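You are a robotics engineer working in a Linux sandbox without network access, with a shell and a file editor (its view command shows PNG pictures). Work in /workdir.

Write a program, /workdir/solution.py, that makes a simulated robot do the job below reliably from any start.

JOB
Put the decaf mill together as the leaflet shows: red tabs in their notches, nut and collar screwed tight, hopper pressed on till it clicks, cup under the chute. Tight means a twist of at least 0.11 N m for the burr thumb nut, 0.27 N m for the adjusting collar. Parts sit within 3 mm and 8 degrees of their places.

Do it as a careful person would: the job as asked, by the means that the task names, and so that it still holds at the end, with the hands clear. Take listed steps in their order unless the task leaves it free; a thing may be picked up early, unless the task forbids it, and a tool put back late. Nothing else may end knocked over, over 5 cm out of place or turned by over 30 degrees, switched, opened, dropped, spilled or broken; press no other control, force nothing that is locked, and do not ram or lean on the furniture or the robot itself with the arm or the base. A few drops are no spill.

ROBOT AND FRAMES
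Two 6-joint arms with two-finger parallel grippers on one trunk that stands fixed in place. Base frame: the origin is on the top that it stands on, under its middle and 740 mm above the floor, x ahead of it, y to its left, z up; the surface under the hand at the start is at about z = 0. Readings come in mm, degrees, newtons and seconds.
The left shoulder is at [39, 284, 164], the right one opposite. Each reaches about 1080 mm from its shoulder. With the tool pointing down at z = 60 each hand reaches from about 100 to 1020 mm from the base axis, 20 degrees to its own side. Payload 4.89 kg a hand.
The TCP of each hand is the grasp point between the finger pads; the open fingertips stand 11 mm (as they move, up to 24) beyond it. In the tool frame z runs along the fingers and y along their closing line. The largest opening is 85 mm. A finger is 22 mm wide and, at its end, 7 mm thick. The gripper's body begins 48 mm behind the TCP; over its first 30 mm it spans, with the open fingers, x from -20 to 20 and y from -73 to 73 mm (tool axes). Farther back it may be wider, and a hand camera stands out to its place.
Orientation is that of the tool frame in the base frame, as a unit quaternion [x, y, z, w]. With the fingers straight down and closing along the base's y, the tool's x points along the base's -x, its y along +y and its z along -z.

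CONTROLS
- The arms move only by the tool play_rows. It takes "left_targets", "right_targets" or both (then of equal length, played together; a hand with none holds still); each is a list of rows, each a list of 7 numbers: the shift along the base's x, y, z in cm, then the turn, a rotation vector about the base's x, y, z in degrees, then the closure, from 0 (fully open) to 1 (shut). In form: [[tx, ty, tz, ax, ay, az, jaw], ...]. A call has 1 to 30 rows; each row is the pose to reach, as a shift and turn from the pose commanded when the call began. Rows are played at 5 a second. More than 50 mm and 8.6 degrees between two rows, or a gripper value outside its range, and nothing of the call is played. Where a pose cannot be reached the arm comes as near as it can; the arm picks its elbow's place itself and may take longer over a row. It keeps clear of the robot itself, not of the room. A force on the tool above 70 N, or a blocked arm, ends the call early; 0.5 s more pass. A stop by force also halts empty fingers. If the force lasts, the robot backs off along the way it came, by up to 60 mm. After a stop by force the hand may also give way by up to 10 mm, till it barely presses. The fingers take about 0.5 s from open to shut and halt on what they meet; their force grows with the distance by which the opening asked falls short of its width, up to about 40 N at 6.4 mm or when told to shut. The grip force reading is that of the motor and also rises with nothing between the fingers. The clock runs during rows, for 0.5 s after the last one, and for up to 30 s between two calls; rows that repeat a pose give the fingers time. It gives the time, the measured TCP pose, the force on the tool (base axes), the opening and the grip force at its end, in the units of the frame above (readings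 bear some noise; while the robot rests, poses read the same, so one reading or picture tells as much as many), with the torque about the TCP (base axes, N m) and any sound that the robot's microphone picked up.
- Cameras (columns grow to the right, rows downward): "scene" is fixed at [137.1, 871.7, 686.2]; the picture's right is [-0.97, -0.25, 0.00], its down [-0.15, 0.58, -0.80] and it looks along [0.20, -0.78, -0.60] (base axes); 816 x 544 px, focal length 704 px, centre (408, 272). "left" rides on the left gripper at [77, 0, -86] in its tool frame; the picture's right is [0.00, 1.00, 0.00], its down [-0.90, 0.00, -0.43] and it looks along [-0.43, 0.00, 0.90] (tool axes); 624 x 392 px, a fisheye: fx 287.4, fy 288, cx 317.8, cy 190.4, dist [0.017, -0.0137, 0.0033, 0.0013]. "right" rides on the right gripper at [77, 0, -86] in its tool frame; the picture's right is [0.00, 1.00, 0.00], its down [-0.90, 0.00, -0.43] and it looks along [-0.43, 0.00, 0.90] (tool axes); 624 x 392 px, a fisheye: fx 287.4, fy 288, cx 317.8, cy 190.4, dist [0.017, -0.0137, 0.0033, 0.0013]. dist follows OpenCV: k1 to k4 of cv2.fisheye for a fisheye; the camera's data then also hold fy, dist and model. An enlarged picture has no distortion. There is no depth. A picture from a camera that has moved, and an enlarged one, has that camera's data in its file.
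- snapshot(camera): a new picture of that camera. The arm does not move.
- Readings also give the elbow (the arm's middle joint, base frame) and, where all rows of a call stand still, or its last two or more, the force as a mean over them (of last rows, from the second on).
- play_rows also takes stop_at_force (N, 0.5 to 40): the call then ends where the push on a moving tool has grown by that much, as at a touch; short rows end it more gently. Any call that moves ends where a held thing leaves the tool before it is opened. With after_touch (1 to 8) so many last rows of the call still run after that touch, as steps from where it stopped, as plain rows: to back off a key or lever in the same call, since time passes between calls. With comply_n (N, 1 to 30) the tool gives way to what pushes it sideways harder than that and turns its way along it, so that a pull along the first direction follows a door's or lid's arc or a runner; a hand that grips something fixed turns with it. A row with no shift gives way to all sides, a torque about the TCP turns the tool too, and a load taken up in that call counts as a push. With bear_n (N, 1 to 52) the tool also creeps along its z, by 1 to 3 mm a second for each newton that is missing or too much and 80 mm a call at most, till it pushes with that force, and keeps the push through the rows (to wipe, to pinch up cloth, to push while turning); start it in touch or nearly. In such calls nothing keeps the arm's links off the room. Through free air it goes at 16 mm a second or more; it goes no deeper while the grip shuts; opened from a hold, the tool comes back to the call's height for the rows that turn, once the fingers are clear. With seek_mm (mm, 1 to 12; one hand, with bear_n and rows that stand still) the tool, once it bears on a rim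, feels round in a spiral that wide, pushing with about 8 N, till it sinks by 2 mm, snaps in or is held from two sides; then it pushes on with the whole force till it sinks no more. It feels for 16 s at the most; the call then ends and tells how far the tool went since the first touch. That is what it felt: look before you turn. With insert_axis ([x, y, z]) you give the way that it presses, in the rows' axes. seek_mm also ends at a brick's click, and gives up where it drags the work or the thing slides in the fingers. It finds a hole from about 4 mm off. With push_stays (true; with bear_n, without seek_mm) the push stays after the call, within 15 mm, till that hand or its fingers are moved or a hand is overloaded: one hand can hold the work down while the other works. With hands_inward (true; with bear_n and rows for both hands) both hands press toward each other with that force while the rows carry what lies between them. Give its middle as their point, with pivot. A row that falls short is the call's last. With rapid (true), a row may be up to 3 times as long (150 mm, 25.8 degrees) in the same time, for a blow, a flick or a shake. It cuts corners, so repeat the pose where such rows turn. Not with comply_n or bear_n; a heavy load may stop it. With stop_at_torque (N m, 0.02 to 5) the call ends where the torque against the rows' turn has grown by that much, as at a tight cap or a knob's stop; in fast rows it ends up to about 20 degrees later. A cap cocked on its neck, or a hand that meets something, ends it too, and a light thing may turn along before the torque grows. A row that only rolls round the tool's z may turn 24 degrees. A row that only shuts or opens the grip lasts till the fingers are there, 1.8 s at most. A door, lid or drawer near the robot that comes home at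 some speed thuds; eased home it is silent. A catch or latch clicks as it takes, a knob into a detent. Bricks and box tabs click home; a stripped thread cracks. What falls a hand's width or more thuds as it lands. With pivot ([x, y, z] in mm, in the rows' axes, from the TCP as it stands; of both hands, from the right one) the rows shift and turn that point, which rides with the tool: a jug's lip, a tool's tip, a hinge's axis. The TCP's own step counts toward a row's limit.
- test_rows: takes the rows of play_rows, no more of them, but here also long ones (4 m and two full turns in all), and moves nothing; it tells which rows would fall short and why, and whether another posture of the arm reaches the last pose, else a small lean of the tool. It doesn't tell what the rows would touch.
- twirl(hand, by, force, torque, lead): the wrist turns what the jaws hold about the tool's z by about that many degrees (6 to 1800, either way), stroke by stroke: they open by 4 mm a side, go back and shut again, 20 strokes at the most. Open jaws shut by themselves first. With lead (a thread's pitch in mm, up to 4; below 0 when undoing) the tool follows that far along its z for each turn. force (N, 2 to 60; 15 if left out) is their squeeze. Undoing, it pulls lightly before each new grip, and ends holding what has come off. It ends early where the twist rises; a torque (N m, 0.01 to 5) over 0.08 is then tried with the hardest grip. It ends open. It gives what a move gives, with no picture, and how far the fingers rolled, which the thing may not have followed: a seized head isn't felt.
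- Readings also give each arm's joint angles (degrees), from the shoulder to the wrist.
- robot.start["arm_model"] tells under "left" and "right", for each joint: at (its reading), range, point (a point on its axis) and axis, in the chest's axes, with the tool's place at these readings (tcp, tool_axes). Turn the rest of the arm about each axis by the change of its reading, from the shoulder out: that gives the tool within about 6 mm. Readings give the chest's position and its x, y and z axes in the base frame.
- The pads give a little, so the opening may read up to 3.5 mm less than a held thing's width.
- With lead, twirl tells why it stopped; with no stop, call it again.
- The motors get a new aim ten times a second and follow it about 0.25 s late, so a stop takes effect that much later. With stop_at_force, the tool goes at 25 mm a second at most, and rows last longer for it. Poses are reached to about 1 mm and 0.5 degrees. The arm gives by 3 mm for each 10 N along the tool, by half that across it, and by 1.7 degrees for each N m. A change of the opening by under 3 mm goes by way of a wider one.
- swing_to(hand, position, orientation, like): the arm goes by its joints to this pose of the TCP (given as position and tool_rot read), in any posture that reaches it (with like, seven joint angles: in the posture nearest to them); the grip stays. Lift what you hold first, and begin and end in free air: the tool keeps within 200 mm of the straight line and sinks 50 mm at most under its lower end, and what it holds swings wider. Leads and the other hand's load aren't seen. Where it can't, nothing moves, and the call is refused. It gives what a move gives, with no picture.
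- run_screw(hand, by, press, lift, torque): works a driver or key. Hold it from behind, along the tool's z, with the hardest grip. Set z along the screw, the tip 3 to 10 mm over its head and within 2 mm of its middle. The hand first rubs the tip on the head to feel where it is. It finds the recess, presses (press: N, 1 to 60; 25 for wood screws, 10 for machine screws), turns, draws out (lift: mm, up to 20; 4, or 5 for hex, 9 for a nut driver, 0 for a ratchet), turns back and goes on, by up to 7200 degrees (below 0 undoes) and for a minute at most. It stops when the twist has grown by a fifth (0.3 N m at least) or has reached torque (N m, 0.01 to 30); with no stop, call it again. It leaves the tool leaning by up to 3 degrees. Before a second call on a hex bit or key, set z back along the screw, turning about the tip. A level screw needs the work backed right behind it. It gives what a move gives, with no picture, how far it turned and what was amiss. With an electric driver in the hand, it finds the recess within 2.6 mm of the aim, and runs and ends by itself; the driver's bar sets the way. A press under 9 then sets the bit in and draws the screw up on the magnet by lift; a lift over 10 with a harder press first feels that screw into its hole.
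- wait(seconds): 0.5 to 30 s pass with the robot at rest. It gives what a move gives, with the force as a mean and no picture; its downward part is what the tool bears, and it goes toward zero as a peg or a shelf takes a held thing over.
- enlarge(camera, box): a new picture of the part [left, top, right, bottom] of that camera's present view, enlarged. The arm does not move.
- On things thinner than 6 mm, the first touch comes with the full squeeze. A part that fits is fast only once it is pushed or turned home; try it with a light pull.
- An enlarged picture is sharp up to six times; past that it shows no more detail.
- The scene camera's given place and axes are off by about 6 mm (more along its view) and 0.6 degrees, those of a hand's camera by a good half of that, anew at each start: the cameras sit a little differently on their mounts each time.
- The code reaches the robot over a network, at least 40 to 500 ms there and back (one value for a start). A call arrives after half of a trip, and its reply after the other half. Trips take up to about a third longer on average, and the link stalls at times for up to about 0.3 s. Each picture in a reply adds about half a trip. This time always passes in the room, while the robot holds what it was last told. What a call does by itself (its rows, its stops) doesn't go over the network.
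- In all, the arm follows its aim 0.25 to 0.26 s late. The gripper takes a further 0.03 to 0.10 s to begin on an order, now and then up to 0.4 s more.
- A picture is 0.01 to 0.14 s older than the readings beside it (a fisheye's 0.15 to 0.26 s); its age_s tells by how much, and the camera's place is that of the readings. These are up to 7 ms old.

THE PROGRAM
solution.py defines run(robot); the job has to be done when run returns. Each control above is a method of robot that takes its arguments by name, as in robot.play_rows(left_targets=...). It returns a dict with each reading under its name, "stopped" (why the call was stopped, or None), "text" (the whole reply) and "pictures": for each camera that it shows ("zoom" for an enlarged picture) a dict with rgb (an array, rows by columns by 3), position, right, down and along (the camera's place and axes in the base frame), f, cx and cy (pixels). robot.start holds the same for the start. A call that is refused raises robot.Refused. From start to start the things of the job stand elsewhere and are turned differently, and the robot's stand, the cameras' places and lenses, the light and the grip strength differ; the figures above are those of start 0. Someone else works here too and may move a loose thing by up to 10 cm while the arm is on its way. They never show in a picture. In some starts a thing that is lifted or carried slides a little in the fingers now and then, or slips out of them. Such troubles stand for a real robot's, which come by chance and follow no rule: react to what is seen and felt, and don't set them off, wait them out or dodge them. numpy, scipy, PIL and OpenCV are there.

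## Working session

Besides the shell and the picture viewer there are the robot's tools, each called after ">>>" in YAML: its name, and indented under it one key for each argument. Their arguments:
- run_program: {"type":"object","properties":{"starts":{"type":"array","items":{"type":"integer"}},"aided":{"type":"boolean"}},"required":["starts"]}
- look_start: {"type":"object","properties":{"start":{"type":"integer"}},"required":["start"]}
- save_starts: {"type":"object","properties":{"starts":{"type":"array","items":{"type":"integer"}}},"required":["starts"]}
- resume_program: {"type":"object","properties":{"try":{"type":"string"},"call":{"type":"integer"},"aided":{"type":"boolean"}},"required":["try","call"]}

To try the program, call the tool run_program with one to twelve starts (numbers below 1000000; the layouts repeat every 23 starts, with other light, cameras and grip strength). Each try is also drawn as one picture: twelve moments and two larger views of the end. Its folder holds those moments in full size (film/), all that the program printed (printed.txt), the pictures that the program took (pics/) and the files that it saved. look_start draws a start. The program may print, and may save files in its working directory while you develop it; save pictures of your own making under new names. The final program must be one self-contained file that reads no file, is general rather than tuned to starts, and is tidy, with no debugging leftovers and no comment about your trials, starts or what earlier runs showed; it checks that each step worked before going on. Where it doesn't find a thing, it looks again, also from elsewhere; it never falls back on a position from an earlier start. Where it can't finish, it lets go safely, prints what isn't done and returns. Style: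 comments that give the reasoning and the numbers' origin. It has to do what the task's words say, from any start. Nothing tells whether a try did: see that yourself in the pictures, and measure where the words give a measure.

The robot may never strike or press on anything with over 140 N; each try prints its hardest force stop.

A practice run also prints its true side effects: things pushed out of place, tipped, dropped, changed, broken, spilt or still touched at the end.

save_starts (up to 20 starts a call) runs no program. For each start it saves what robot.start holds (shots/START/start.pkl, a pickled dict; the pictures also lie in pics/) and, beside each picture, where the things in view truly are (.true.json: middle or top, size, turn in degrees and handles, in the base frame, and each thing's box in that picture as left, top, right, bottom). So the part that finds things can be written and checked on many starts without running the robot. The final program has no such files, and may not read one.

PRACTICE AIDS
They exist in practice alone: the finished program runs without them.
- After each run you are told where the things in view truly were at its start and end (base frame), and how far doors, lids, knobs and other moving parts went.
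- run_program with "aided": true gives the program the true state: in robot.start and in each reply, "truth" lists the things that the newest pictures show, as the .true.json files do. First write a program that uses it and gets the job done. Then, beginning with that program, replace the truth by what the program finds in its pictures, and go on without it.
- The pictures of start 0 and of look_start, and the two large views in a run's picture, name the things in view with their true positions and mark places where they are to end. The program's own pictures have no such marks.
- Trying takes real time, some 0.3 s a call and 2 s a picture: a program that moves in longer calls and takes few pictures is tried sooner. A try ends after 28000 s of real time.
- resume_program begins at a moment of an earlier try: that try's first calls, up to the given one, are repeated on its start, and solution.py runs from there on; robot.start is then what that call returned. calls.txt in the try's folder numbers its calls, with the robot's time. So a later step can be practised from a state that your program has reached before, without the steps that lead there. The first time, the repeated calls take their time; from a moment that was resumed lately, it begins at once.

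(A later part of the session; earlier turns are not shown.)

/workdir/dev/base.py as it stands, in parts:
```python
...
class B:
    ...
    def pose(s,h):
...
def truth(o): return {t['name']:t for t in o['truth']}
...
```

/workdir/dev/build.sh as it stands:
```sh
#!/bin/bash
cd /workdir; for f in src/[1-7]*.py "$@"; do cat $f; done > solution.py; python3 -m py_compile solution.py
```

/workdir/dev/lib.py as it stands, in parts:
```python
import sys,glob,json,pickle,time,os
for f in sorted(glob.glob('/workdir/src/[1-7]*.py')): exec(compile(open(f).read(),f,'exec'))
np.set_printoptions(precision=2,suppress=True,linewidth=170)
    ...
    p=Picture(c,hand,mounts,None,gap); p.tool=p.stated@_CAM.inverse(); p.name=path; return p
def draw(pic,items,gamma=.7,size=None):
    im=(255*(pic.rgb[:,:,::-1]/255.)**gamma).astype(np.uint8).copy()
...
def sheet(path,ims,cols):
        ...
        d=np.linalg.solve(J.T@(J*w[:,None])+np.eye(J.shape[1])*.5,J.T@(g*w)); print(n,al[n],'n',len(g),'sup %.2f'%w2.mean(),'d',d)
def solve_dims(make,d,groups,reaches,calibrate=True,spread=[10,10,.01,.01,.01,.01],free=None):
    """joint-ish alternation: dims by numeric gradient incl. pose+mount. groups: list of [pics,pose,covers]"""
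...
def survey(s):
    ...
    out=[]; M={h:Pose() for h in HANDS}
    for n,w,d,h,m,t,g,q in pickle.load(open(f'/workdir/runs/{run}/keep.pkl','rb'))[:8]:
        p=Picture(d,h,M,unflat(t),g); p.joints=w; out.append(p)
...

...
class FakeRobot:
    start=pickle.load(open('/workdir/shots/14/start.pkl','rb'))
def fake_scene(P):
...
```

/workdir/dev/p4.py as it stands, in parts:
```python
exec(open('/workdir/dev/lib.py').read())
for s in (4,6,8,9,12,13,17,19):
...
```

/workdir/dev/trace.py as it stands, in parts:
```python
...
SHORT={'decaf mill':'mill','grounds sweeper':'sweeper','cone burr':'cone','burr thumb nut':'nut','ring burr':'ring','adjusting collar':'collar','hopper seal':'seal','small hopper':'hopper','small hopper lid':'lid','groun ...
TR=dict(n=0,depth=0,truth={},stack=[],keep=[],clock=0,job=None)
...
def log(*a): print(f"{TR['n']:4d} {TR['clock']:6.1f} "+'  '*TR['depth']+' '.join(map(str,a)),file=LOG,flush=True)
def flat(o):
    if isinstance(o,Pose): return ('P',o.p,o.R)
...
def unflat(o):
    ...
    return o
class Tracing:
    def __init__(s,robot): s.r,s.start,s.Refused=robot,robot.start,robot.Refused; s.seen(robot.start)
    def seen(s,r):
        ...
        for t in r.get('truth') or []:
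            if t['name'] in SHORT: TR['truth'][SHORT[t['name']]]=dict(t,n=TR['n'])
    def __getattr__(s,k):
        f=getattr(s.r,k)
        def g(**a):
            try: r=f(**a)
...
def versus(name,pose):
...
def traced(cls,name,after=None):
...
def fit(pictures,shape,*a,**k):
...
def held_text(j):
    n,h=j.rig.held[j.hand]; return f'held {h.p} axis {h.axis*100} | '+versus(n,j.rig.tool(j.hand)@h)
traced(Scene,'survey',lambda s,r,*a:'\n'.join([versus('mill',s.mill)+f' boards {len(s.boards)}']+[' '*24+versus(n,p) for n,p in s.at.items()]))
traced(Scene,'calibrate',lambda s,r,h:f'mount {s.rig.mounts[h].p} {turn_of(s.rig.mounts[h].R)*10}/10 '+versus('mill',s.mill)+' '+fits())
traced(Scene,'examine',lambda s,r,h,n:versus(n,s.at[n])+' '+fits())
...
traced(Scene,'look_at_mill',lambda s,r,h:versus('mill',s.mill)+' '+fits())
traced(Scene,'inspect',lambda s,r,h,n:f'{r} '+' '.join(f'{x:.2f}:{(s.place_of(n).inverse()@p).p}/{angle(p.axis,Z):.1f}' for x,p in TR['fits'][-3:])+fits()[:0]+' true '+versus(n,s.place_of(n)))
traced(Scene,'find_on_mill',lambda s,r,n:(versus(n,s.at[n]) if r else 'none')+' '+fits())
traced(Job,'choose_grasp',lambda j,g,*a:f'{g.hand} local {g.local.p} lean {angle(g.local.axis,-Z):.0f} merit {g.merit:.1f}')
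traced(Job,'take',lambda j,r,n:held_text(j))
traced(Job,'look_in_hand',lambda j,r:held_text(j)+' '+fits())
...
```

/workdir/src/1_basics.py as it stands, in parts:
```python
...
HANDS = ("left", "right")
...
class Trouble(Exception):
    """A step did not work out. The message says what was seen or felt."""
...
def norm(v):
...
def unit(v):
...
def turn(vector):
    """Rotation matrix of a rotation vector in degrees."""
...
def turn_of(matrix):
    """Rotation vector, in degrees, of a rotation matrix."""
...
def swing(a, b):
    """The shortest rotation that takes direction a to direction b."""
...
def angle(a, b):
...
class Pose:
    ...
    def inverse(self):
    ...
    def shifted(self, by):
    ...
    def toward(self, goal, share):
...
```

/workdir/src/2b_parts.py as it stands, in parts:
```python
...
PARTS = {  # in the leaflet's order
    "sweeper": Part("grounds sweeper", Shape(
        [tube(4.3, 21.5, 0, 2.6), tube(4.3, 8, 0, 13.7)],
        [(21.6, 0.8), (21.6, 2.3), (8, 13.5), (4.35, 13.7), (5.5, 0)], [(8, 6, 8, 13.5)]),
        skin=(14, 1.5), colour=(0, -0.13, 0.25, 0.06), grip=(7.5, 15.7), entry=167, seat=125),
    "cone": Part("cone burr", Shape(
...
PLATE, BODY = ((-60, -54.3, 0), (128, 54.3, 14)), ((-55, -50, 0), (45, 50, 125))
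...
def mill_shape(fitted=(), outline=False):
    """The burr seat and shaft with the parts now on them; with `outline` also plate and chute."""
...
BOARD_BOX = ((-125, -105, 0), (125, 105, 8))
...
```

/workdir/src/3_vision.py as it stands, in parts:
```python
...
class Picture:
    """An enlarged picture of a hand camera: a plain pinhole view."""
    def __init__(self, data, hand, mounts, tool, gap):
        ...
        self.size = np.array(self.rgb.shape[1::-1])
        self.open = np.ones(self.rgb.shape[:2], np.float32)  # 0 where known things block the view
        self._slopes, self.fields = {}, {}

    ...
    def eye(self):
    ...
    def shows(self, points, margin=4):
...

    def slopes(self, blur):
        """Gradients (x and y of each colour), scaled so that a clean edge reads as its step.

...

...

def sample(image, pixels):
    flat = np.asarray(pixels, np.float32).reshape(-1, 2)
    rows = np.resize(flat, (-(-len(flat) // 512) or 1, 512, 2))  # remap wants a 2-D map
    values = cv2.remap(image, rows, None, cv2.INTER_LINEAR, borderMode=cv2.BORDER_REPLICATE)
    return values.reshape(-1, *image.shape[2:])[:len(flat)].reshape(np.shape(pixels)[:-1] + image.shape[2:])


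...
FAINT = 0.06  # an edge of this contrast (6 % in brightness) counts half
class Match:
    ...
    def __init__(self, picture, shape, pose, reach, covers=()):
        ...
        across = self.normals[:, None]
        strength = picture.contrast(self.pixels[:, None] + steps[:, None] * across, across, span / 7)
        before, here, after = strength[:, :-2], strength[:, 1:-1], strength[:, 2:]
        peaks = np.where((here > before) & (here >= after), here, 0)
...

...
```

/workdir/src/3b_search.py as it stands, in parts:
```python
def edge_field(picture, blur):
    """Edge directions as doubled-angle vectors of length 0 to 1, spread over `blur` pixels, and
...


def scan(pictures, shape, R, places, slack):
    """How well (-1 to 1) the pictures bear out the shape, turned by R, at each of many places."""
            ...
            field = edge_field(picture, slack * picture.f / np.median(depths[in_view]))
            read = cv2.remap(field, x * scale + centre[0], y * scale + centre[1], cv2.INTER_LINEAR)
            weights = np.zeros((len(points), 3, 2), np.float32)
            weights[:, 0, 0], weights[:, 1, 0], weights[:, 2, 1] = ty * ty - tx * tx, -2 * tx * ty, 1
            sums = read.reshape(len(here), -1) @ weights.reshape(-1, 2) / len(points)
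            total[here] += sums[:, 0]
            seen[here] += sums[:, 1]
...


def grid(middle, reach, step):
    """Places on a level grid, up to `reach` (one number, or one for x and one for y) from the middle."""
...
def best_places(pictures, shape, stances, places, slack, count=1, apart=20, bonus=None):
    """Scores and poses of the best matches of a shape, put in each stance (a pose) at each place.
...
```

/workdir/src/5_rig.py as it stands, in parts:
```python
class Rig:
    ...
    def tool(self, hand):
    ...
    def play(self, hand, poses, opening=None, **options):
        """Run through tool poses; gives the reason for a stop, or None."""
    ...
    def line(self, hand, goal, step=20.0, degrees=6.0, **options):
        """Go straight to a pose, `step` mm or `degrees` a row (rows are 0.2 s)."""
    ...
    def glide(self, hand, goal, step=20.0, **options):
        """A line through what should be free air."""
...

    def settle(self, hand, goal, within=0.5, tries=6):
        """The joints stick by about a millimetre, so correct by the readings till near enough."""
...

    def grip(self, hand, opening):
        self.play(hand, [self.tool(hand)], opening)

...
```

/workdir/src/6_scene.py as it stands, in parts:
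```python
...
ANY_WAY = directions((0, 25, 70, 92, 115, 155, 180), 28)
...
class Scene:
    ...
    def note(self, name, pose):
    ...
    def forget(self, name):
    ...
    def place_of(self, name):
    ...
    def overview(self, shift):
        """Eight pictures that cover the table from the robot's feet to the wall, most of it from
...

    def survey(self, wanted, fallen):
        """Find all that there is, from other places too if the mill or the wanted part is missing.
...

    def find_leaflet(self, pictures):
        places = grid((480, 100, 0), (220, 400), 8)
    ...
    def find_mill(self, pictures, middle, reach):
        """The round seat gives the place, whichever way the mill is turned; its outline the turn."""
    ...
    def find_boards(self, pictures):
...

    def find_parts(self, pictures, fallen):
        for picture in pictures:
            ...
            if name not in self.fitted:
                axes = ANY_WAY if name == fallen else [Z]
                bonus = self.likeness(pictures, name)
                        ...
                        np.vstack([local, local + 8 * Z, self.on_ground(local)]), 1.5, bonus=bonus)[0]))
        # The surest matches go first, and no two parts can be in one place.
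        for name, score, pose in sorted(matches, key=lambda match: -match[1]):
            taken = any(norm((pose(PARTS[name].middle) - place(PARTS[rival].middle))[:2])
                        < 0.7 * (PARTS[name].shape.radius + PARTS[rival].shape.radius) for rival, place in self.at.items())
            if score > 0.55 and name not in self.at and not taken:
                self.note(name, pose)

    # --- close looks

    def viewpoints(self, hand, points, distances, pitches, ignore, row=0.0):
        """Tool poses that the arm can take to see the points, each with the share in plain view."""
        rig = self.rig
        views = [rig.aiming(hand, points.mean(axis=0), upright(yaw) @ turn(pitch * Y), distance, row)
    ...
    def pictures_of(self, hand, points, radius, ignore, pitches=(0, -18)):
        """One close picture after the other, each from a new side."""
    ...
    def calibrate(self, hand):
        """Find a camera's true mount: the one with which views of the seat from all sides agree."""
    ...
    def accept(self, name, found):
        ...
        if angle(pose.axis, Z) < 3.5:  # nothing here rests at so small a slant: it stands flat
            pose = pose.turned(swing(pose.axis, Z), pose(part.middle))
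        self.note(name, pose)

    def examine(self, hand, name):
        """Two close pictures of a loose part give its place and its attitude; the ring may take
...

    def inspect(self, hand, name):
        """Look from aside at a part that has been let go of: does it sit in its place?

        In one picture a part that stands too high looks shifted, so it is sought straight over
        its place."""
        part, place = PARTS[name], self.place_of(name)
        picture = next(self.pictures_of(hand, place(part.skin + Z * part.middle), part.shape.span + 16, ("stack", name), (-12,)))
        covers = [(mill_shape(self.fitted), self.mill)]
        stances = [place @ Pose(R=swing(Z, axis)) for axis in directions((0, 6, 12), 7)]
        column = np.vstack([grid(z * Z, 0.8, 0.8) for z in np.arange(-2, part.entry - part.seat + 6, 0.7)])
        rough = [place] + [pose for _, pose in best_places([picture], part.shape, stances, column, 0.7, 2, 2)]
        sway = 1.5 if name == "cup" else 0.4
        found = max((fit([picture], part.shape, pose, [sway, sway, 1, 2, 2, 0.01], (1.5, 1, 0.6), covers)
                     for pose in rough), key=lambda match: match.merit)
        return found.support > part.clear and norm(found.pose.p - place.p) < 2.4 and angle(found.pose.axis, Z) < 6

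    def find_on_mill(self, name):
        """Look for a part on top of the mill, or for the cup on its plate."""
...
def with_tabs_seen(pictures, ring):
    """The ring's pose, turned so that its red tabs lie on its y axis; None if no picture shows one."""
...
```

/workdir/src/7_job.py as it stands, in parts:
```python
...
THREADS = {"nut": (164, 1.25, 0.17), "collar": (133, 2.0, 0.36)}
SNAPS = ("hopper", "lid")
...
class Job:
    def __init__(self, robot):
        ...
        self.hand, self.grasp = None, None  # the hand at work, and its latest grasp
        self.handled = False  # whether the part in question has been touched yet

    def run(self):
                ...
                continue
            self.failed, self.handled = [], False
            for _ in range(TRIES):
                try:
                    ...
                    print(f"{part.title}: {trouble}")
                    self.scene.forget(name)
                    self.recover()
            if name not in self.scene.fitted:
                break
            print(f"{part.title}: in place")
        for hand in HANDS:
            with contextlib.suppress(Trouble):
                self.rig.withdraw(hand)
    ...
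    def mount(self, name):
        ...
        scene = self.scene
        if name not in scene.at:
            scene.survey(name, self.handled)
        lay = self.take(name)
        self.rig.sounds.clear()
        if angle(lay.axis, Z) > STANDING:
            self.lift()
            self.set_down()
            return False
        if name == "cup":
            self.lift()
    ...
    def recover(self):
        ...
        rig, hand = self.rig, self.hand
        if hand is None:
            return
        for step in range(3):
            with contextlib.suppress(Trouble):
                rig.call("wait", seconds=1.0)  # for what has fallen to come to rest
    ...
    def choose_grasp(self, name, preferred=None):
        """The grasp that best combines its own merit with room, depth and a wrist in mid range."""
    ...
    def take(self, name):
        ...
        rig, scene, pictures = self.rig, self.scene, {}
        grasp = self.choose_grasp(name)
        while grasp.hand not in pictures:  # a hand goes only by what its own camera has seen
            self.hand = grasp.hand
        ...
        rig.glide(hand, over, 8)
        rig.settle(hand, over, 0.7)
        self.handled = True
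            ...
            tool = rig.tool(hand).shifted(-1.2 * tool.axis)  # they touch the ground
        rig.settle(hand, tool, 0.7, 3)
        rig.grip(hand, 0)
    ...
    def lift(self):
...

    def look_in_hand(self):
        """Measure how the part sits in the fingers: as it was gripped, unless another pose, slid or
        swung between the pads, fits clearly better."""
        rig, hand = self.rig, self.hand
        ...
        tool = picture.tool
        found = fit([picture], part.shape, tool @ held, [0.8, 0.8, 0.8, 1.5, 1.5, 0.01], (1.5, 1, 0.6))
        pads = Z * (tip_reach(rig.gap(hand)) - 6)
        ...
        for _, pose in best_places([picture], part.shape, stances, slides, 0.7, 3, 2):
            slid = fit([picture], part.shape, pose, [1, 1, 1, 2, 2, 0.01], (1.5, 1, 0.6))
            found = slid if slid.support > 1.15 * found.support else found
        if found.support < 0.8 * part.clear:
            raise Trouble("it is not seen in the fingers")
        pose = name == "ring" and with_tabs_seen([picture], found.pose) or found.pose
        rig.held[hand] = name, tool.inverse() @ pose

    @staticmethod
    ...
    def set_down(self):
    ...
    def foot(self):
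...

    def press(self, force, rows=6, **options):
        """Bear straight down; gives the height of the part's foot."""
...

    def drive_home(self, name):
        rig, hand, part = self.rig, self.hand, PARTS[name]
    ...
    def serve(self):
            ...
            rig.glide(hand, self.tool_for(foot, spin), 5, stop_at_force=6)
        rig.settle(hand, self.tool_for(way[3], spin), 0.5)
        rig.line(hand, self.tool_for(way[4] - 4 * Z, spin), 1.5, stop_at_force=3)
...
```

```bash
cd /workdir && cat > dev/tl.py <<'EOF'
import sys,glob,json,pickle,time,os,gc
for f in sorted(glob.glob('/workdir/src/[1-7]*.py')): exec(compile(open(f).read(),f,'exec'))
np.set_printoptions(precision=2,suppress=True,linewidth=190)
_t=open('/workdir/dev/trace.py').read(); exec(_t[_t.index('def flat'):_t.index('class Tracing')])
_l=open('/workdir/dev/lib.py').read(); exec(_l[_l.index('def draw'):_l.index('def solve_dims')])
class K:
    def __init__(s,d,i): vars(s).update(d); s.i=i; s.mill=unflat(s.mill); s.at=unflat(s.at); s.held=unflat(s.held); s._p=None
    @property
    def pic(s):
        if s._p is None:
            st=unflat(s.stated); s._p=Picture(dict(rgb=cv2.imdecode(s.jpg,1)[:,:,::-1].copy(),position=st.p,right=st.R[:,0],down=st.R[:,1],along=st.R[:,2],f=s.f,cx=s.centre[0]+.5,cy=s.centre[1]+.5),s.hand,unflat(s.mounts),unflat(s.tool),s.gap)
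        return s._p
def load(run): return [K(d,i) for i,d in enumerate(pickle.load(open(f'/workdir/runs/{run}/keep.pkl','rb')))]
def label(im,t): cv2.putText(im,t,(3,14),0,.5,(255,255,0),1); return im
class FakeRobot:
    start=pickle.load(open('/workdir/shots/14/start.pkl','rb'))
EOF
cat > dev/h1.py <<'EOF'
exec(open('/workdir/dev/tl.py').read())
ims=[]; G={}
for run in ('024_start14','024_start0','024_start10'):
    seen=set()
    for k in load(run):
        if k.why.endswith('look_in_hand') and k.held[0] not in seen:
            n,h=k.held; seen.add(n); p=k.pic; S=PARTS[n].shape
            f=fit([p],S,p.tool@h,[3,3,3,1.5,1.5,.01],(1.5,1,.6)); q=p.tool.inverse()@f.pose
            e=p.eye.inverse()
            print(run,n,'grasp',h.p,'free',q.p,'depth diff',round(norm(e(f.pose(PARTS[n].middle)))-norm(e((p.tool@h)(PARTS[n].middle))),2),'sup',round(f.support,2),'true err',f.pose(PARTS[n].middle)-k.truth[n]['centre'],'mount',p.mounts[p.hand].p)
            G.setdefault(n,[]).append(([p],p.tool@h,()))
            if len(ims)<6 and run.endswith('14'): ims.append(label(draw(p,[(S,p.tool@h)],size=620),n))
sheet('view/a.jpg',ims,3)
EOF
python3 dev/h1.py
```

```text
024_start14 sweeper grasp [-0.13 -0.   30.78] free [ 0.02 -0.53 30.56] depth diff -0.28 sup 0.61 true err [-0.11 -0.04  0.64] mount [ 2.21 -3.06 -2.7 ]
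024_start14 cone grasp [-0.69  0.   26.79] free [ 0.16 -0.52 25.6 ] depth diff -1.49 sup 0.63 true err [-1.01  0.21  0.56] mount [ 2.21 -3.06 -2.7 ]
024_start14 nut grasp [ 4.64 -0.   27.7 ] free [ 5.02 -0.49 27.64] depth diff -0.29 sup 0.51 true err [-0.43 -0.6   0.24] mount [ 2.21 -3.06 -2.7 ]
024_start14 ring grasp [-0.12 -0.   39.36] free [ 0.51 -0.4  37.49] depth diff -2.0 sup 0.72 true err [-0.08  0.3   1.31] mount [ 2.21 -3.06 -2.7 ]
024_start14 collar grasp [-0.41  0.   24.08] free [ 0.4  -0.48 22.98] depth diff -1.37 sup 0.75 true err [-0.88  0.66  0.81] mount [ 2.21 -3.06 -2.7 ]
024_start14 seal grasp [ 0.37  0.   22.35] free [ 0.95  0.15 20.76] depth diff -1.65 sup 0.74 true err [-1.17 -0.61  1.04] mount [ 1.88  1.75 -4.28]
024_start0 sweeper grasp [-0.08  0.   31.58] free [-0.25  0.66 30.55] depth diff -0.76 sup 0.64 true err [-0.62  0.11  0.75] mount [-1.97  3.36 -5.4 ]
024_start0 cone grasp [ 0.5   0.   26.17] free [ 0.09  0.33 25.71] depth diff -0.17 sup 0.63 true err [-0.31  0.42  0.4 ] mount [-1.97  3.36 -5.4 ]
024_start0 nut grasp [-0.22  0.   27.65] free [-1.16  0.5  27.28] depth diff 0.09 sup 0.52 true err [-0.48 -0.59  0.94] mount [-1.97  3.36 -5.4 ]
024_start0 ring grasp [ 0.61 -0.   39.32] free [ 0.18  0.6  38.24] depth diff -0.52 sup 0.71 true err [0.19 0.75 3.31] mount [ 1.37  0.78 -3.97]
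024_start10 sweeper grasp [-0.02  0.   31.98] free [ 0.97  0.62 30.89] depth diff -1.48 sup 0.62 true err [-0.15  1.04  0.95] mount [ 1.23 -2.03 -4.71]
024_start10 cone grasp [ 0.28  0.   26.45] free [-0.53  0.38 25.33] depth diff -0.4 sup 0.65 true err [-0.03  0.22  1.41] mount [ 2.1   2.84 -4.24]
024_start10 nut grasp [-0.29  0.   27.82] free [ 0.38  0.   26.66] depth diff -1.47 sup 0.52 true err [-0.01  0.11  1.93] mount [ 2.1   2.84 -4.24]
```

View /workdir/view/a.jpg

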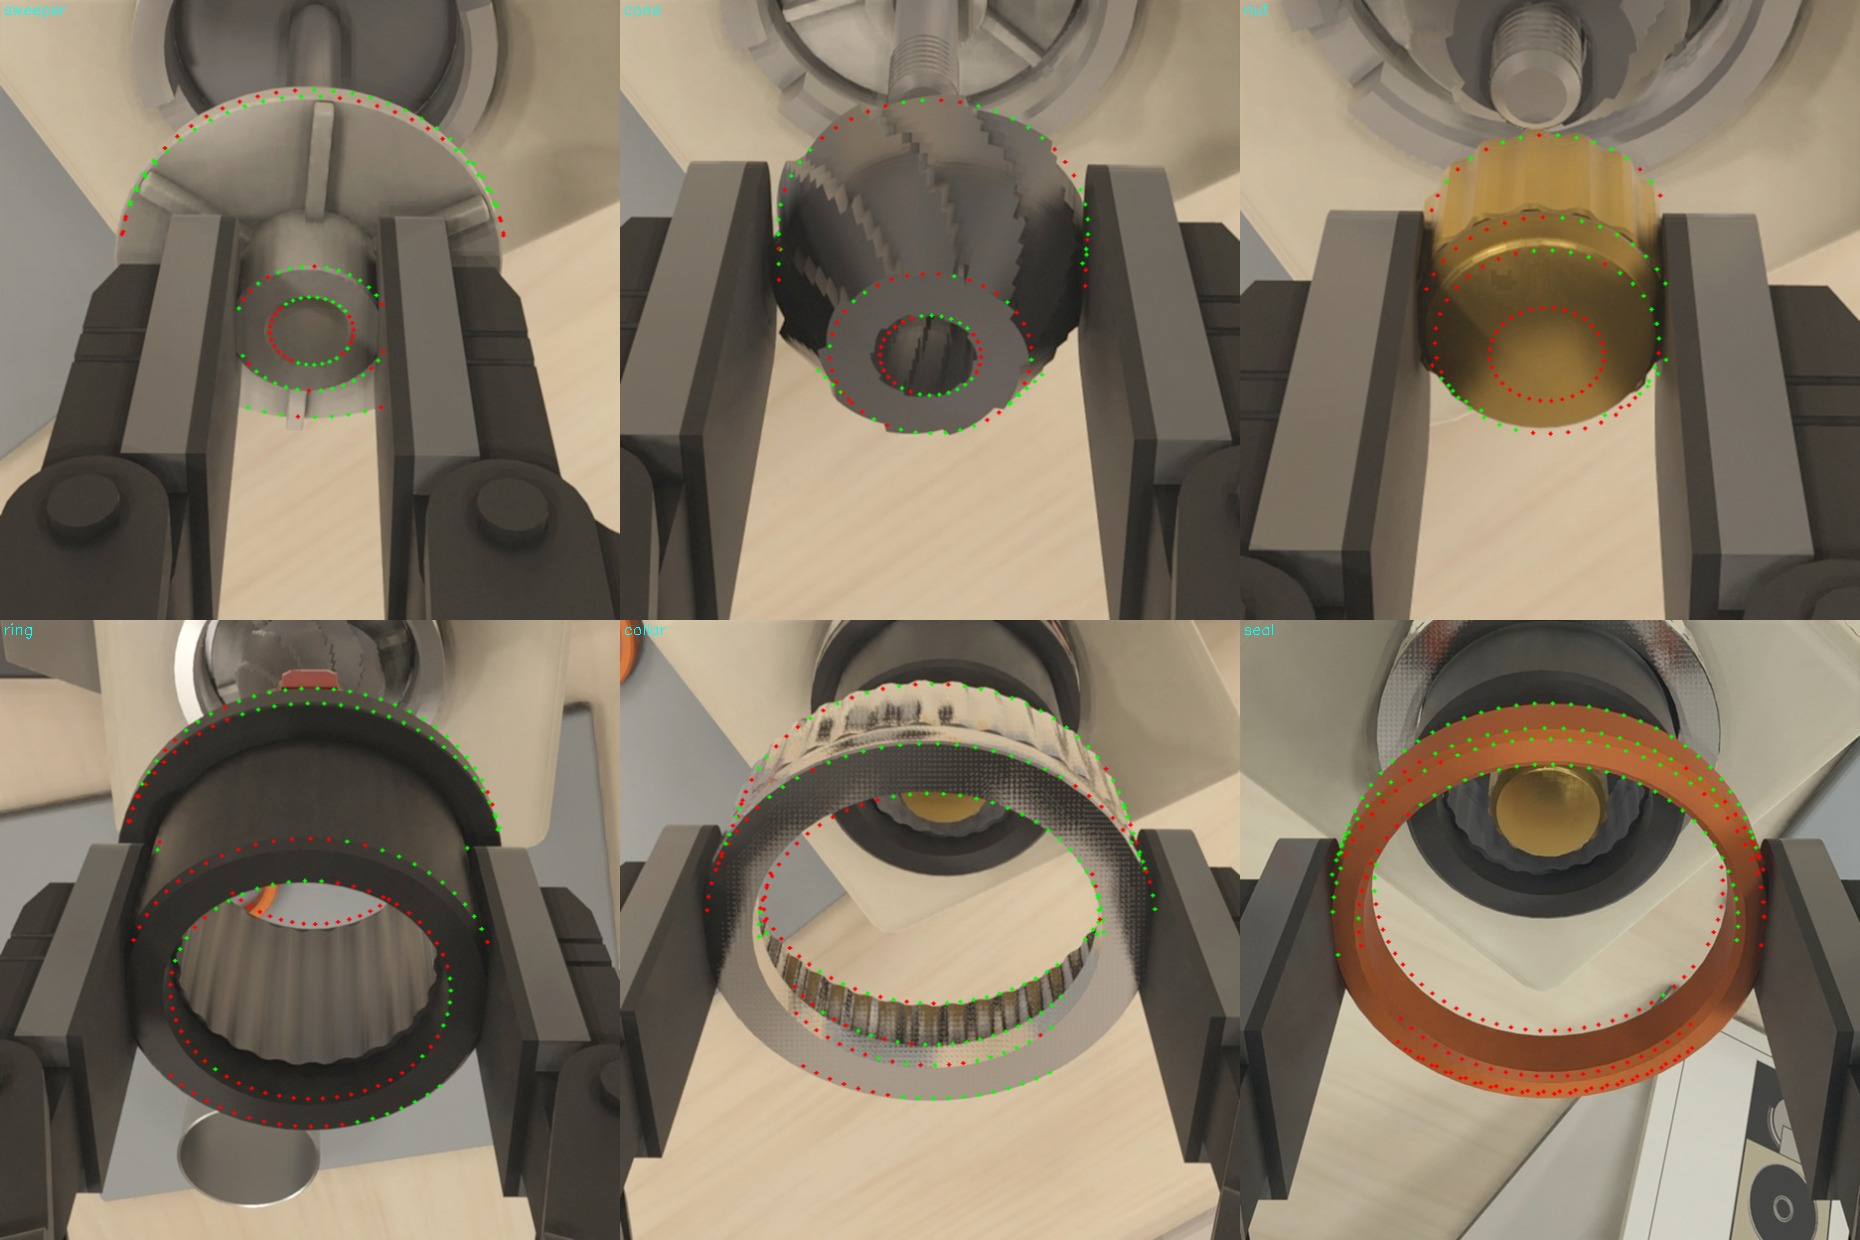

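```bash
cd /workdir && python3 - <<'EOF'
import json,glob,pickle
seen={}
for f in glob.glob('shots/*/pics/*.true.json'):
    for t in json.load(open(f))['things']:
        if t.get('tilt',0)==0: seen.setdefault(t['name'],set()).add(json.dumps(t.get('size')))
for k,v in seen.items(): print(k,list(v)[:4])
print(json.load(open(glob.glob('shots/14/pics/*left.true.json')[0]))['things'][0])
exec(open('/workdir/dev/tl.py').read())
M=unflat(pickle.load(open('dev/mounts020.pkl','rb')))
for s,c in M.items(): print(s,[ (c['mounts'][h].p,turn_of(c['mounts'][h].R)) for h in HANDS])
EOF
cat shots/14/pics/*left.json; ls runs/024_start14/pics | head; cat runs/024_start14/pics/$(ls runs/024_start14/pics | grep json | head -8 | tail -1)
```

```text
decaf mill ['[110.0, 188.0, 167.0]']
grounds sweeper ['[42.0, 40.0, 14.0]']
cone burr ['[29.0, 29.0, 18.0]']
ring burr ['[55.0, 53.0, 36.0]']
hopper seal ['[53.0, 53.0, 9.0]']
grounds cup ['[54.0, 54.0, 55.0]']
burr thumb nut ['[18.0, 18.0, 14.0]']
adjusting collar ['[59.0, 59.0, 18.0]']
small hopper ['[77.0, 77.0, 72.0]']
mill leaflet ['[420.0, 193.0, 265.0]']
mill parts board ['[210.0, 250.0, 8.0]']
mill fittings board ['[210.0, 250.0, 8.0]']
small hopper lid ['[82.0, 82.0, 27.0]']
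{'name': 'decaf mill', 'centre': [350.0, 0.0, 84.0], 'size': [110.0, 188.0, 167.0], 'yaw': -102.0, 'tilt': 0, 'foot_top_z': [0.0, 167.0], 'box': [72, -60, 225, 100]}
0 [(array([-0.96,  3.76, -5.85]), array([ 0.04,  0.41, -0.15])), (array([ 2.24, -0.09, -2.96]), array([ 0.06, -0.28,  0.41]))]
4 [(array([ 1.26, -2.36, -3.36]), array([-0.28,  0.27, -0.34])), (array([-2.96,  3.54,  6.44]), array([-0.03, -0.03, -0.09]))]
5 [(array([-0.52,  3.07, -0.92]), array([ 0.06,  0.24, -0.07])), (array([-1.75,  0.79, -0.12]), array([-0.35, -0.19,  0.27]))]
6 [(array([-1.59, -3.03, -1.67]), array([-0.3 ,  0.33, -0.14])), (array([1.59, 2.98, 4.99]), array([0.09, 0.16, 0.08]))]
10 [(array([-0.1 ,  2.68, -3.88]), array([ 0.23,  0.32, -0.02])), (array([ 1.42, -2.38, -4.17]), array([ 0.3, -0.3, -0. ]))]
12 [(array([-1.36,  3.05, -3.97]), array([ 0.07,  0.73, -0.44])), (array([-2.06,  2.3 ,  0.89]), array([ 0.  , -0.28,  0.25]))]
17 [(array([-0.52, -0.98,  1.84]), array([ 0.49,  0.56, -0.25])), (array([-0.8 , -0.47,  0.15]), array([ 0.13, -0.02, -0.04]))]
22 [(array([-0.98,  3.59,  9.9 ]), array([ 0.62, -0.  , -0.38])), (array([-1.32,  1.86,  5.79]), array([ 0.34, -0.42,  0.17]))]
{"position": [442.3, 211.8, 414.3], "right": [0.0009, 1.0, -0.001], "down": [0.9026, -0.0003, 0.4303], "along": [0.4303, -0.0012, -0.9026], "f": 287.4, "cx": 317.8, "cy": 190.4, "fy": 288.0, "dist": [0.017, -0.0137, 0.0033, 0.0013], "model": "fisheye", "age_s": 0.176}000_left.json
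000_left.png
000_right.json
000_right.png
000_scene.json
000_scene.png
002_zoom.json
002_zoom.png
003_zoom.json
003_zoom.png
{"position": [256.2, -170.7, 489.1], "right": [0.0002, 1.0, -0.0028], "down": [0.9956, 0.0, 0.0934], "along": [0.0934, -0.0027, -0.9956], "f": 492.1, "cx": 583.4, "cy": 510.6, "age_s": 0.207}
```

```bash
cd /workdir && python3 - <<'EOF'
def sub(path,*pairs):
    s=open(path).read()
    for a,b in pairs:
        assert s.count(a)==1,(path,a,s.count(a))
        s=s.replace(a,b)
    open(path,'w').write(s)
s=open('src/5_rig.py').read()
a=s[s.index('    def settle('):s.index('    def grip(')]
sub('src/5_rig.py',(a,'''    def settle(self, hand, goal):
        """Each move ends up to a millimetre off, so correct by the readings, ever more gently."""
        for attempt in range(5):
            tool = self.tool(hand)
            off = (goal.p - tool.p) @ goal.R
            if norm(off * [1, 1, 0.5]) < 0.55 + 0.15 * attempt and norm(turn_of(goal.R @ tool.R.T)) < 0.6:
                return
            self.glide(hand, tool.toward(goal, 0.5 if attempt else 0.9), step=4)

'''))
s=open('src/7_job.py').read()
a=s[s.index('    def press('):s.index('    def drive_home(')]
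sub('src/7_job.py',
('rig.settle(hand, over, 0.7)','rig.settle(hand, over)'),('rig.settle(hand, tool, 0.7, 3)','rig.settle(hand, tool)'),
('rig.settle(hand, self.tool_for(way[3], spin), 0.5)','rig.settle(hand, self.tool_for(way[3], spin))'),
(a,'''    def press(self, force, rows=8, **options):
        """Bear straight down; gives how far the part sank."""
        rig, hand, before = self.rig, self.hand, self.foot()[2]
        rig.play(hand, [rig.tool(hand)] * rows, bear_n=force, insert_axis=[0, 0, -1], **options)
        return before - self.foot()[2]

    def holds(self):
        """Whether the part withstands a light pull: 5 mm up would take some 15 N."""
        return bool(self.rig.line(self.hand, self.rig.tool(self.hand).shifted(5 * Z), 1, stop_at_force=4))

    def goes_in(self, name):
        """Bear down lightly till the part sinks no more; is it then where it should be?"""
        part = PARTS[name]
        goal = THREADS[name][0] if name in THREADS else part.seat + 3 * (name in SNAPS)
        while self.press(7, int(np.clip(8 + self.foot()[2] - goal, 8, 30))) > 1 and self.foot()[2] > goal + 1:
            pass
        # A part that has missed its fit stands 4 mm too high at least; a threaded one only 2 to 3.
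        return abs(self.foot()[2] - goal + 0.7) < 3 and (name not in THREADS or self.holds())

    def lower(self, name, spin):
        rig, hand, part = self.rig, self.hand, PARTS[name]
        if self.foot()[2] > 172 and part.entry < 160:  # a wide part first passes over the shaft
            rig.glide(hand, self.tool_for(171 * Z, spin), 8, stop_at_force=8)
        rig.line(hand, self.tool_for((part.entry + 4) * Z, spin), 5, stop_at_force=8)
        if self.foot()[2] > part.entry + 7:
            return False
        rig.settle(hand, self.tool_for((part.entry + 4) * Z, spin))
        if self.goes_in(name):
            return True
        self.press(9, seek_mm=3)
        for way in (5, -10, 15, -20) if name == "ring" else ():  # its tabs may rest beside their notches
            if self.foot()[2] > part.seat + 2.3:
                turned = rig.tool(hand).turned(turn(way * Z), self.scene.mill(self.foot()))
                rig.line(hand, turned, degrees=1, bear_n=5, insert_axis=[0, 0, -1])
        return self.goes_in(name)

'''),
('''        scene.forget(name)
        return pose
''','''        scene.forget(name)
        # One picture misjudges distance by up to 2 mm. Now, before the part can slide, that error shows.
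        held, seen = rig.held[hand][1], self.seen_in_hand()
        ray = unit(held(PARTS[name].middle) - rig.camera[hand].p)
        self.misjudged = ray * np.clip((seen.p - held.p) @ ray, -2.5, 2.5)
        return pose
'''),
('''    def look_in_hand(self):
        """Measure how the part sits in the fingers: as it was gripped, unless another pose, slid or
        swung between the pads, fits clearly better."""''','''    def seen_in_hand(self):
        """How the part sits in the fingers: as it was gripped, unless another pose, slid or
        swung between the pads, fits clearly better."""'''),
('''        found = fit([picture], part.shape, tool @ held, [0.8, 0.8, 0.8, 1.5, 1.5, 0.01], (1.5, 1, 0.6))''',
'''        found = fit([picture], part.shape, tool @ held, [2, 2, 2, 1.5, 1.5, 0.01], (1.5, 1, 0.6))'''),
('''pose, [1, 1, 1, 2, 2, 0.01], (1.5, 1, 0.6))
            found = slid''','''pose, [2, 2, 2, 2, 2, 0.01], (1.5, 1, 0.6))
            found = slid'''),
('''        pose = name == "ring" and with_tabs_seen([picture], found.pose) or found.pose
        rig.held[hand] = name, tool.inverse() @ pose
''','''        return tool.inverse() @ (name == "ring" and with_tabs_seen([picture], found.pose) or found.pose)

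    def look_in_hand(self):
        self.rig.held[self.hand] = self.rig.held[self.hand][0], self.seen_in_hand().shifted(-self.misjudged)
'''),
('''        self.handled = False  # whether''','''        self.misjudged = np.zeros(3)  # by how much its camera errs about the part that it holds
        self.handled = False  # whether'''),
('''        if name not in scene.at:
            scene.survey(name, self.handled)
''','''        if name not in scene.at:
            scene.seek(name, self.handled, self.lost_at_mill)
'''),
('''            self.failed, self.handled = [], False
''','''            self.failed, self.handled, self.lost_at_mill = [], False, False
'''),
('''        if hand is None:
            return
        for step''','''        if hand is None:
            return
        self.lost_at_mill = self.handled and norm((rig.tool(hand).p - self.scene.mill.p)[:2]) < 130
        for step'''),
('''                        self.lift()
                        self.set_down()
                return''','''                        self.lift()
                        self.set_down()
                        return
                return'''),
('''        grasp = self.choose_grasp(name)
        while''','''        grasp = self.choose_grasp(name)
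        while'''),
)
s=open('src/6_scene.py').read()
a=s[s.index('    def survey('):s.index('    def find_leaflet(')]
b=s[s.index('        # The surest matches go first'):s.index('    # --- close looks')]
c=s[s.index('    def inspect('):s.index('    def find_on_mill(')]
sub('src/6_scene.py',
(a,'''    def survey(self, shift, wanted, fallen):
        """Find all that there is; gives the poses that the wanted part may have, the likeliest first."""
        pictures = self.overview(shift)
        if not (self.find_leaflet(pictures) and self.find_mill(pictures, (330, 0, 0), (300, 420))):
            return []
        self.find_boards(pictures)
        for hand in HANDS:
            if hand not in self.calibrated:
                self.calibrate(hand)
        return self.find_parts(pictures, wanted, fallen)

    def seek(self, name, fallen, at_mill):
        """Find a part, looking again from other places if need be, and checking from close by.

        One that has `fallen` may lie any way up; one lost `at_mill` is first sought on the mill."""
        if at_mill and self.find_on_mill(name):
            return
        for shift in ((0, 0, 0), (-40, 90, 20), (-60, -80, 40)):
            for pose in self.survey(shift, name, fallen or any(shift))[:4]:
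                self.note(name, pose)
                with contextlib.suppress(Trouble):
                    return self.examine(HANDS[int(pose.p[1] < 0)], name)
                self.forget(name)
            if self.mill and self.find_on_mill(name):
                return
        missing = "leaflet" if self.leaflet is None else "mill" if self.mill is None else PARTS[name].title
        raise Trouble(f"the {missing} is nowhere to be seen")

'''),
('def find_parts(self, pictures, fallen):','def find_parts(self, pictures, wanted, fallen):'),
('axes = ANY_WAY if name == fallen else [Z]','axes = ANY_WAY if fallen and name == wanted else [Z]'),
(b,'''        # The surest matches go first, and no two parts can be in one place.
        chances = []
        for name, score, pose in sorted(matches, key=lambda match: -match[1]):
            taken = any(norm((pose(PARTS[name].middle) - place(PARTS[rival].middle))[:2])
                        < 0.7 * (PARTS[name].shape.radius + PARTS[rival].shape.radius) for rival, place in self.at.items())
            if score > 0.55 and not taken:
                chances += [pose] * (name == wanted)
                if name not in self.at:
                    self.note(name, pose)
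        return chances

'''),
(c,'''    def inspect(self, hand, name):
        """Look from aside at a part that has been let go of: does it sit in its place?

        Its height has been felt already; this shows that the fingers left it there. The mill may
        have been nudged meanwhile, so the part is judged against the mill in the same picture."""
        part, place = PARTS[name], self.place_of(name)
        picture = next(self.pictures_of(hand, place(part.skin + Z * part.middle), part.shape.span + 16, ("stack", name), (-12,)))
        stack, mill = mill_shape(self.fitted, outline=name == "cup"), self.mill
        if name != "cup":
            mill = best_places([picture], mill_shape(self.fitted + [name]), [mill], grid((0, 0, 0), 4, 0.8), 0.7)[0][1]
        place = mill @ self.mill.inverse() @ place
        found = fit([picture], part.shape, place, [0.7, 0.7, 1, 2, 2, 0.01], covers=[(stack, mill)])
        return found.support > 0.9 * part.clear and norm(found.pose.p - place.p) < 2.6 and angle(found.pose.axis, Z) < 6

'''),
('''            pose = pose.turned(swing(pose.axis, Z), pose(part.middle))
        self.note(name, pose)''','''            pose = pose.turned(swing(pose.axis, Z), pose(part.middle))
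            level = min((0, BOARD_BOX[1][2], PLATE[1][2]), key=lambda z: abs(z - pose.p[2]))
            pose = pose.shifted(Z * (level - pose.p[2]) * (abs(level - pose.p[2]) < 2.5))
        self.note(name, pose)'''),
)
sub('dev/trace.py',
("traced(Scene,'survey',lambda s,r,*a:'\\n'.join([versus('mill',s.mill)+f' boards {len(s.boards)}']","traced(Scene,'seek')\ntraced(Job,'holds',lambda j,r:r)\ntraced(Job,'goes_in',lambda j,r,n:f'{r} foot {j.foot()}')\ntraced(Scene,'survey',lambda s,r,*a:'\\n'.join([versus('mill',s.mill)+f' boards {len(s.boards)} chances {[p.p for p in r]}']"),
("TR['fits'][-3:]","TR['fits'][-1:]"),
("traced(Job,'take',lambda j,r,n:held_text(j))","traced(Job,'take',lambda j,r,n:held_text(j)+f' misjudged {j.misjudged}')"),
("""            if t['name'] in SHORT: TR['truth'][SHORT[t['name']]]=dict(t,n=TR['n'])""",
"""            if t['name'] in SHORT:
                n=SHORT[t['name']]; o=TR['truth'].get(n); j=TR['job']
                if o and j and norm(np.subtract(o['centre'],t['centre']))>5 and not (n==TR.get('part') and j.handled): log('!! MOVED',n,o['centre'],'->',t['centre'],'since',o['n'])
                TR['truth'][n]=dict(t,n=TR['n'])"""),
)
EOF
dev/build.sh dev/trace.py && echo ok
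```

```text
ok
```

>>> run_program:
  starts: [0,1,2,3,4,5,6,7,8,9,11,22]
  aided: true

```text
start 0: the simulator could not run this start; take another

start 1: the simulator could not run this start; take another

start 2: the simulator could not run this start; take another

start 3: the simulator could not run this start; take another

start 4: the simulator could not run this start; take another

start 5: the simulator could not run this start; take another

start 6: the simulator could not run this start; take another

start 7: the simulator could not run this start; take another

start 8: the simulator could not run this start; take another

start 9: the simulator could not run this start; take another

start 11: the simulator could not run this start; take another

start 22: the simulator could not run this start; take another
```

```bash
cd /workdir; df -h /workdir /tmp | cat; free -m; ls -la runs | tail -16; du -sh runs; ls runs/025_start0 2>/dev/null; tail -5 runs/025_start0/log.txt runs/025_start22/log.txt; ps aux --sort=-rss | head -8 | cut -c1-200
```

```text
Filesystem      Size  Used Avail Use% Mounted on
/dev/vda        252G  2.8G   79G   4% /
/dev/vda        252G  2.8G   79G   4% /
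               total        used        free      shared  buff/cache   available
Mem:            3987         266        3820          13          48        3721
Swap:              0           0           0
drwxr-xr-x  4 agent agent 4096 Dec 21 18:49 021_start9
drwxr-xr-x  4 agent agent 4096 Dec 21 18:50 022_start14
drwxr-xr-x  4 agent agent 4096 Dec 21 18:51 022_start15
drwxr-xr-x  4 agent agent 4096 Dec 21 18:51 022_start16
drwxr-xr-x  4 agent agent 4096 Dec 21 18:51 022_start18
drwxr-xr-x  4 agent agent 4096 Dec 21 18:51 022_start19
drwxr-xr-x  4 agent agent 4096 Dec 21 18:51 022_start20
drwxr-xr-x  4 agent agent 4096 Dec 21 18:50 022_start21
drwxr-xr-x  4 agent agent 4096 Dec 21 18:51 022_start29
drwxr-xr-x  4 agent agent 4096 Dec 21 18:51 022_start35
drwxr-xr-x  4 agent agent 4096 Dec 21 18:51 022_start40
drwxr-xr-x  4 agent agent 4096 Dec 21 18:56 023_start14
drwxr-xr-x  4 agent agent 4096 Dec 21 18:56 023_start20
drwxr-xr-x  4 agent agent 4096 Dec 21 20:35 024_start0
drwxr-xr-x  4 agent agent 4096 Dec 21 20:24 024_start10
drwxr-xr-x  4 agent agent 4096 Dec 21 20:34 024_start14
1.4G	runs
USER       PID %CPU %MEM    VSZ   RSS TTY      STAT START   TIME COMMAND
root         1  0.4  0.3  68648 14272 ?        S<Ll 17:10   0:54 /process_api --firecracker-init --addr 0.0.0.0:2024 --max-ws-buffer-size 32768 --block-local-connections --log-vsock-port 5002 --contro
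agent     5187  0.0  0.1   7112  4156 ?        R    20:55   0:00 ps aux --sort=-rss
agent      446  0.0  0.0   6092  3560 ?        Ss   17:11   0:02 bash /dev/fd/3
agent     5175  0.0  0.0   6092  3360 ?        S    20:55   0:00 bash /dev/fd/3
agent     5189  0.0  0.0   7696  3344 ?        S    20:55   0:00 cut -c1-200
agent     5188  0.0  0.0   7696  3216 ?        S    20:55   0:00 head -8tail: option used in invalid context -- 5
```

```bash
cd /workdir && cat > dev/sub.py <<'EOF'
def sub(path,*pairs):
    s=open(path).read()
    for a,b in pairs:
        assert s.count(a)==1,(path,a,s.count(a))
        s=s.replace(a,b)
    open(path,'w').write(s)
def between(path,a,b):
    s=open(path).read(); i=s.index(a); return s[i:s.index(b,i)] if b else s[i:]
EOF
python3 - <<'EOF'
exec(open('dev/sub.py').read())
p='src/3_vision.py'
sub(p,(between(p,'    def slopes(','def sample('),'''    def slopes(self, sigma):
        """Gradients (x and y of each colour), scaled so that a clean edge reads as its step.

        They are of the logarithm, so that edges count alike on black and on white parts and in
        any light; the 25 added keeps the grain of the darkest pixels from counting."""
        soft = cv2.GaussianBlur(np.log(self.rgb.astype(np.float32) + 25), (0, 0), sigma)
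        return [cv2.Sobel(soft, -1, 1 - k, k, scale=np.hypot(sigma, 1.0) * np.sqrt(2 * np.pi) / 8) for k in (0, 1)]

    def contrast(self, pixels, normals, blur):
        """How strong an edge runs square to `normals` at `pixels`; slanting ones count less."""
        sigma = 2 ** (round(2 * np.log2(max(blur, 1.0))) / 2)
        if self._slopes[0] != sigma:  # they are large: keep one set, as integers
            self._slopes = sigma, [(4096 * slope).astype(np.int16) for slope in self.slopes(sigma)]
        gx, gy = (sample(slope, pixels) / np.float32(4096) for slope in self._slopes[1])
        nx, ny = (normals[..., k, None].astype(np.float32) for k in (0, 1))
        across = np.sqrt(np.mean((gx * nx + gy * ny) ** 2, axis=-1))
        along = np.sqrt(np.mean((gy * nx - gx * ny) ** 2, axis=-1))
        return np.maximum(across - 0.7 * along, 0)


'''),('self._slopes, self.fields = {}, {}','self._slopes, self.fields = (None, None), {}'),
('np.ones(self.rgb.shape[:2], np.float32)','np.ones(self.rgb.shape[:2], np.uint8)'),
('''        strength = picture.contrast(self.pixels[:, None] + steps[:, None] * across, across, span / 7)
''','''        strength = np.zeros((0, len(steps)))
        if len(points):
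            strength = picture.contrast(self.pixels[:, None] + steps[:, None] * across, across, span / 7)
'''))
p='src/3b_search.py'
sub(p,(between(p,'def edge_field(','def scan('),'''NO_EDGE = np.array([128, 128, 0], np.float32)  # fields are kept as bytes: 127 times the value, plus this


def edge_field(picture, blur):
    """Edge directions as doubled-angle vectors of length 0 to 1, spread over `blur` pixels, and
    a third layer that is 0 where the view is blocked. Clutter cancels out in such a field."""
    level = int(round(2 * np.log2(max(blur, 1.5))))
    if 0 not in picture.fields:
        gx, gy = picture.slopes(1.4)
        strength = np.mean(gx * gx + gy * gy, axis=-1, keepdims=True) + FAINT ** 2
        sharp = np.dstack([np.mean(gx * gx - gy * gy, axis=-1), np.mean(2 * gx * gy, axis=-1)]) / strength
        picture.fields[0] = sharp.astype(np.float16)
    if level not in picture.fields:
        sigma, open_ = 2 ** (level / 2), picture.open[..., None].astype(np.float32)
        field = cv2.GaussianBlur(picture.fields[0] * open_, (0, 0), sigma) * np.float32(np.hypot(1, sigma / 1.5))
        field /= np.sqrt(0.5 + np.sum(field ** 2, axis=-1, keepdims=True))
        picture.fields[level] = np.round(127 * np.dstack([field * open_, open_]) + NO_EDGE).astype(np.uint8)
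    return picture.fields[level]


'''),
('''cv2.INTER_LINEAR)
            weights''','''cv2.INTER_LINEAR,
                             borderValue=NO_EDGE.tolist())
            weights'''),
('''            sums = read.reshape(len(here), -1) @ weights.reshape(-1, 2) / len(points)
''','''            sums = read.reshape(len(here), -1).astype(np.float32) @ weights.reshape(-1, 2) - NO_EDGE @ weights.sum(axis=0)
            sums /= 127 * len(points)
'''))
EOF
python3 dev/mem.py; python3 dev/mem.py 1 | tail -2; sed -n '/def cup_route/,/def serve/p' src/7_job.py | head -3
```

```text
import 86 MB peak; now 86 1.1
load 95 MB peak; now 94 1.1
overview 103 MB peak; now 103 1.3
leaflet 158 MB peak; now 134 4.8
mill 178 MB peak; now 178 8.5
boards 201 MB peak; now 201 11.2
parts 207 MB peak; now 207 28.6
{'lid': array([ 156. , -158. ,   -0.5]), 'seal': array([ 314. , -132. ,    7.2]), 'cup': array([ 308. , -226. ,    6.4]), 'collar': array([396., 260.,   0.]), 'ring': array([296., 264.,   0.]), 'hopper': array([156., -36.,   0.]), 'sweeper': array([142.,  50.,   0.]), 'cone': array([323.67, 202.  ,   3.62]), 'nut': array([308.,  98.,   0.])} [3, 3, 3, 3, 3, 4, 4, 3]
parts 235 MB peak; now 210 60.8
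{'lid': array([ 156. , -158. ,   -0.5]), 'seal': array([ 314. , -132. ,    7.2]), 'cup': array([ 308. , -226. ,    6.4]), 'collar': array([396., 260.,   0.]), 'ring': array([296., 264.,   0.]), 'hopper': array([156., -36.,   0.]), 'sweeper': array([142.,  50.,   0.]), 'cone': array([323.67, 202.  ,   3.62]), 'nut': array([308.,  98.,   0.])} [3, 4, 3, 4, 3, 4, 4, 3]
    def cup_route(self, hand, grip):
        """The best way to bring the cup under the chute, with the tool at `grip` in the cup's frame:
        its merit, the cup's spin, and the places in the mill's frame that its foot passes.
```

```bash
cd /workdir && dev/build.sh dev/trace.py
```

```text
(no output)
```

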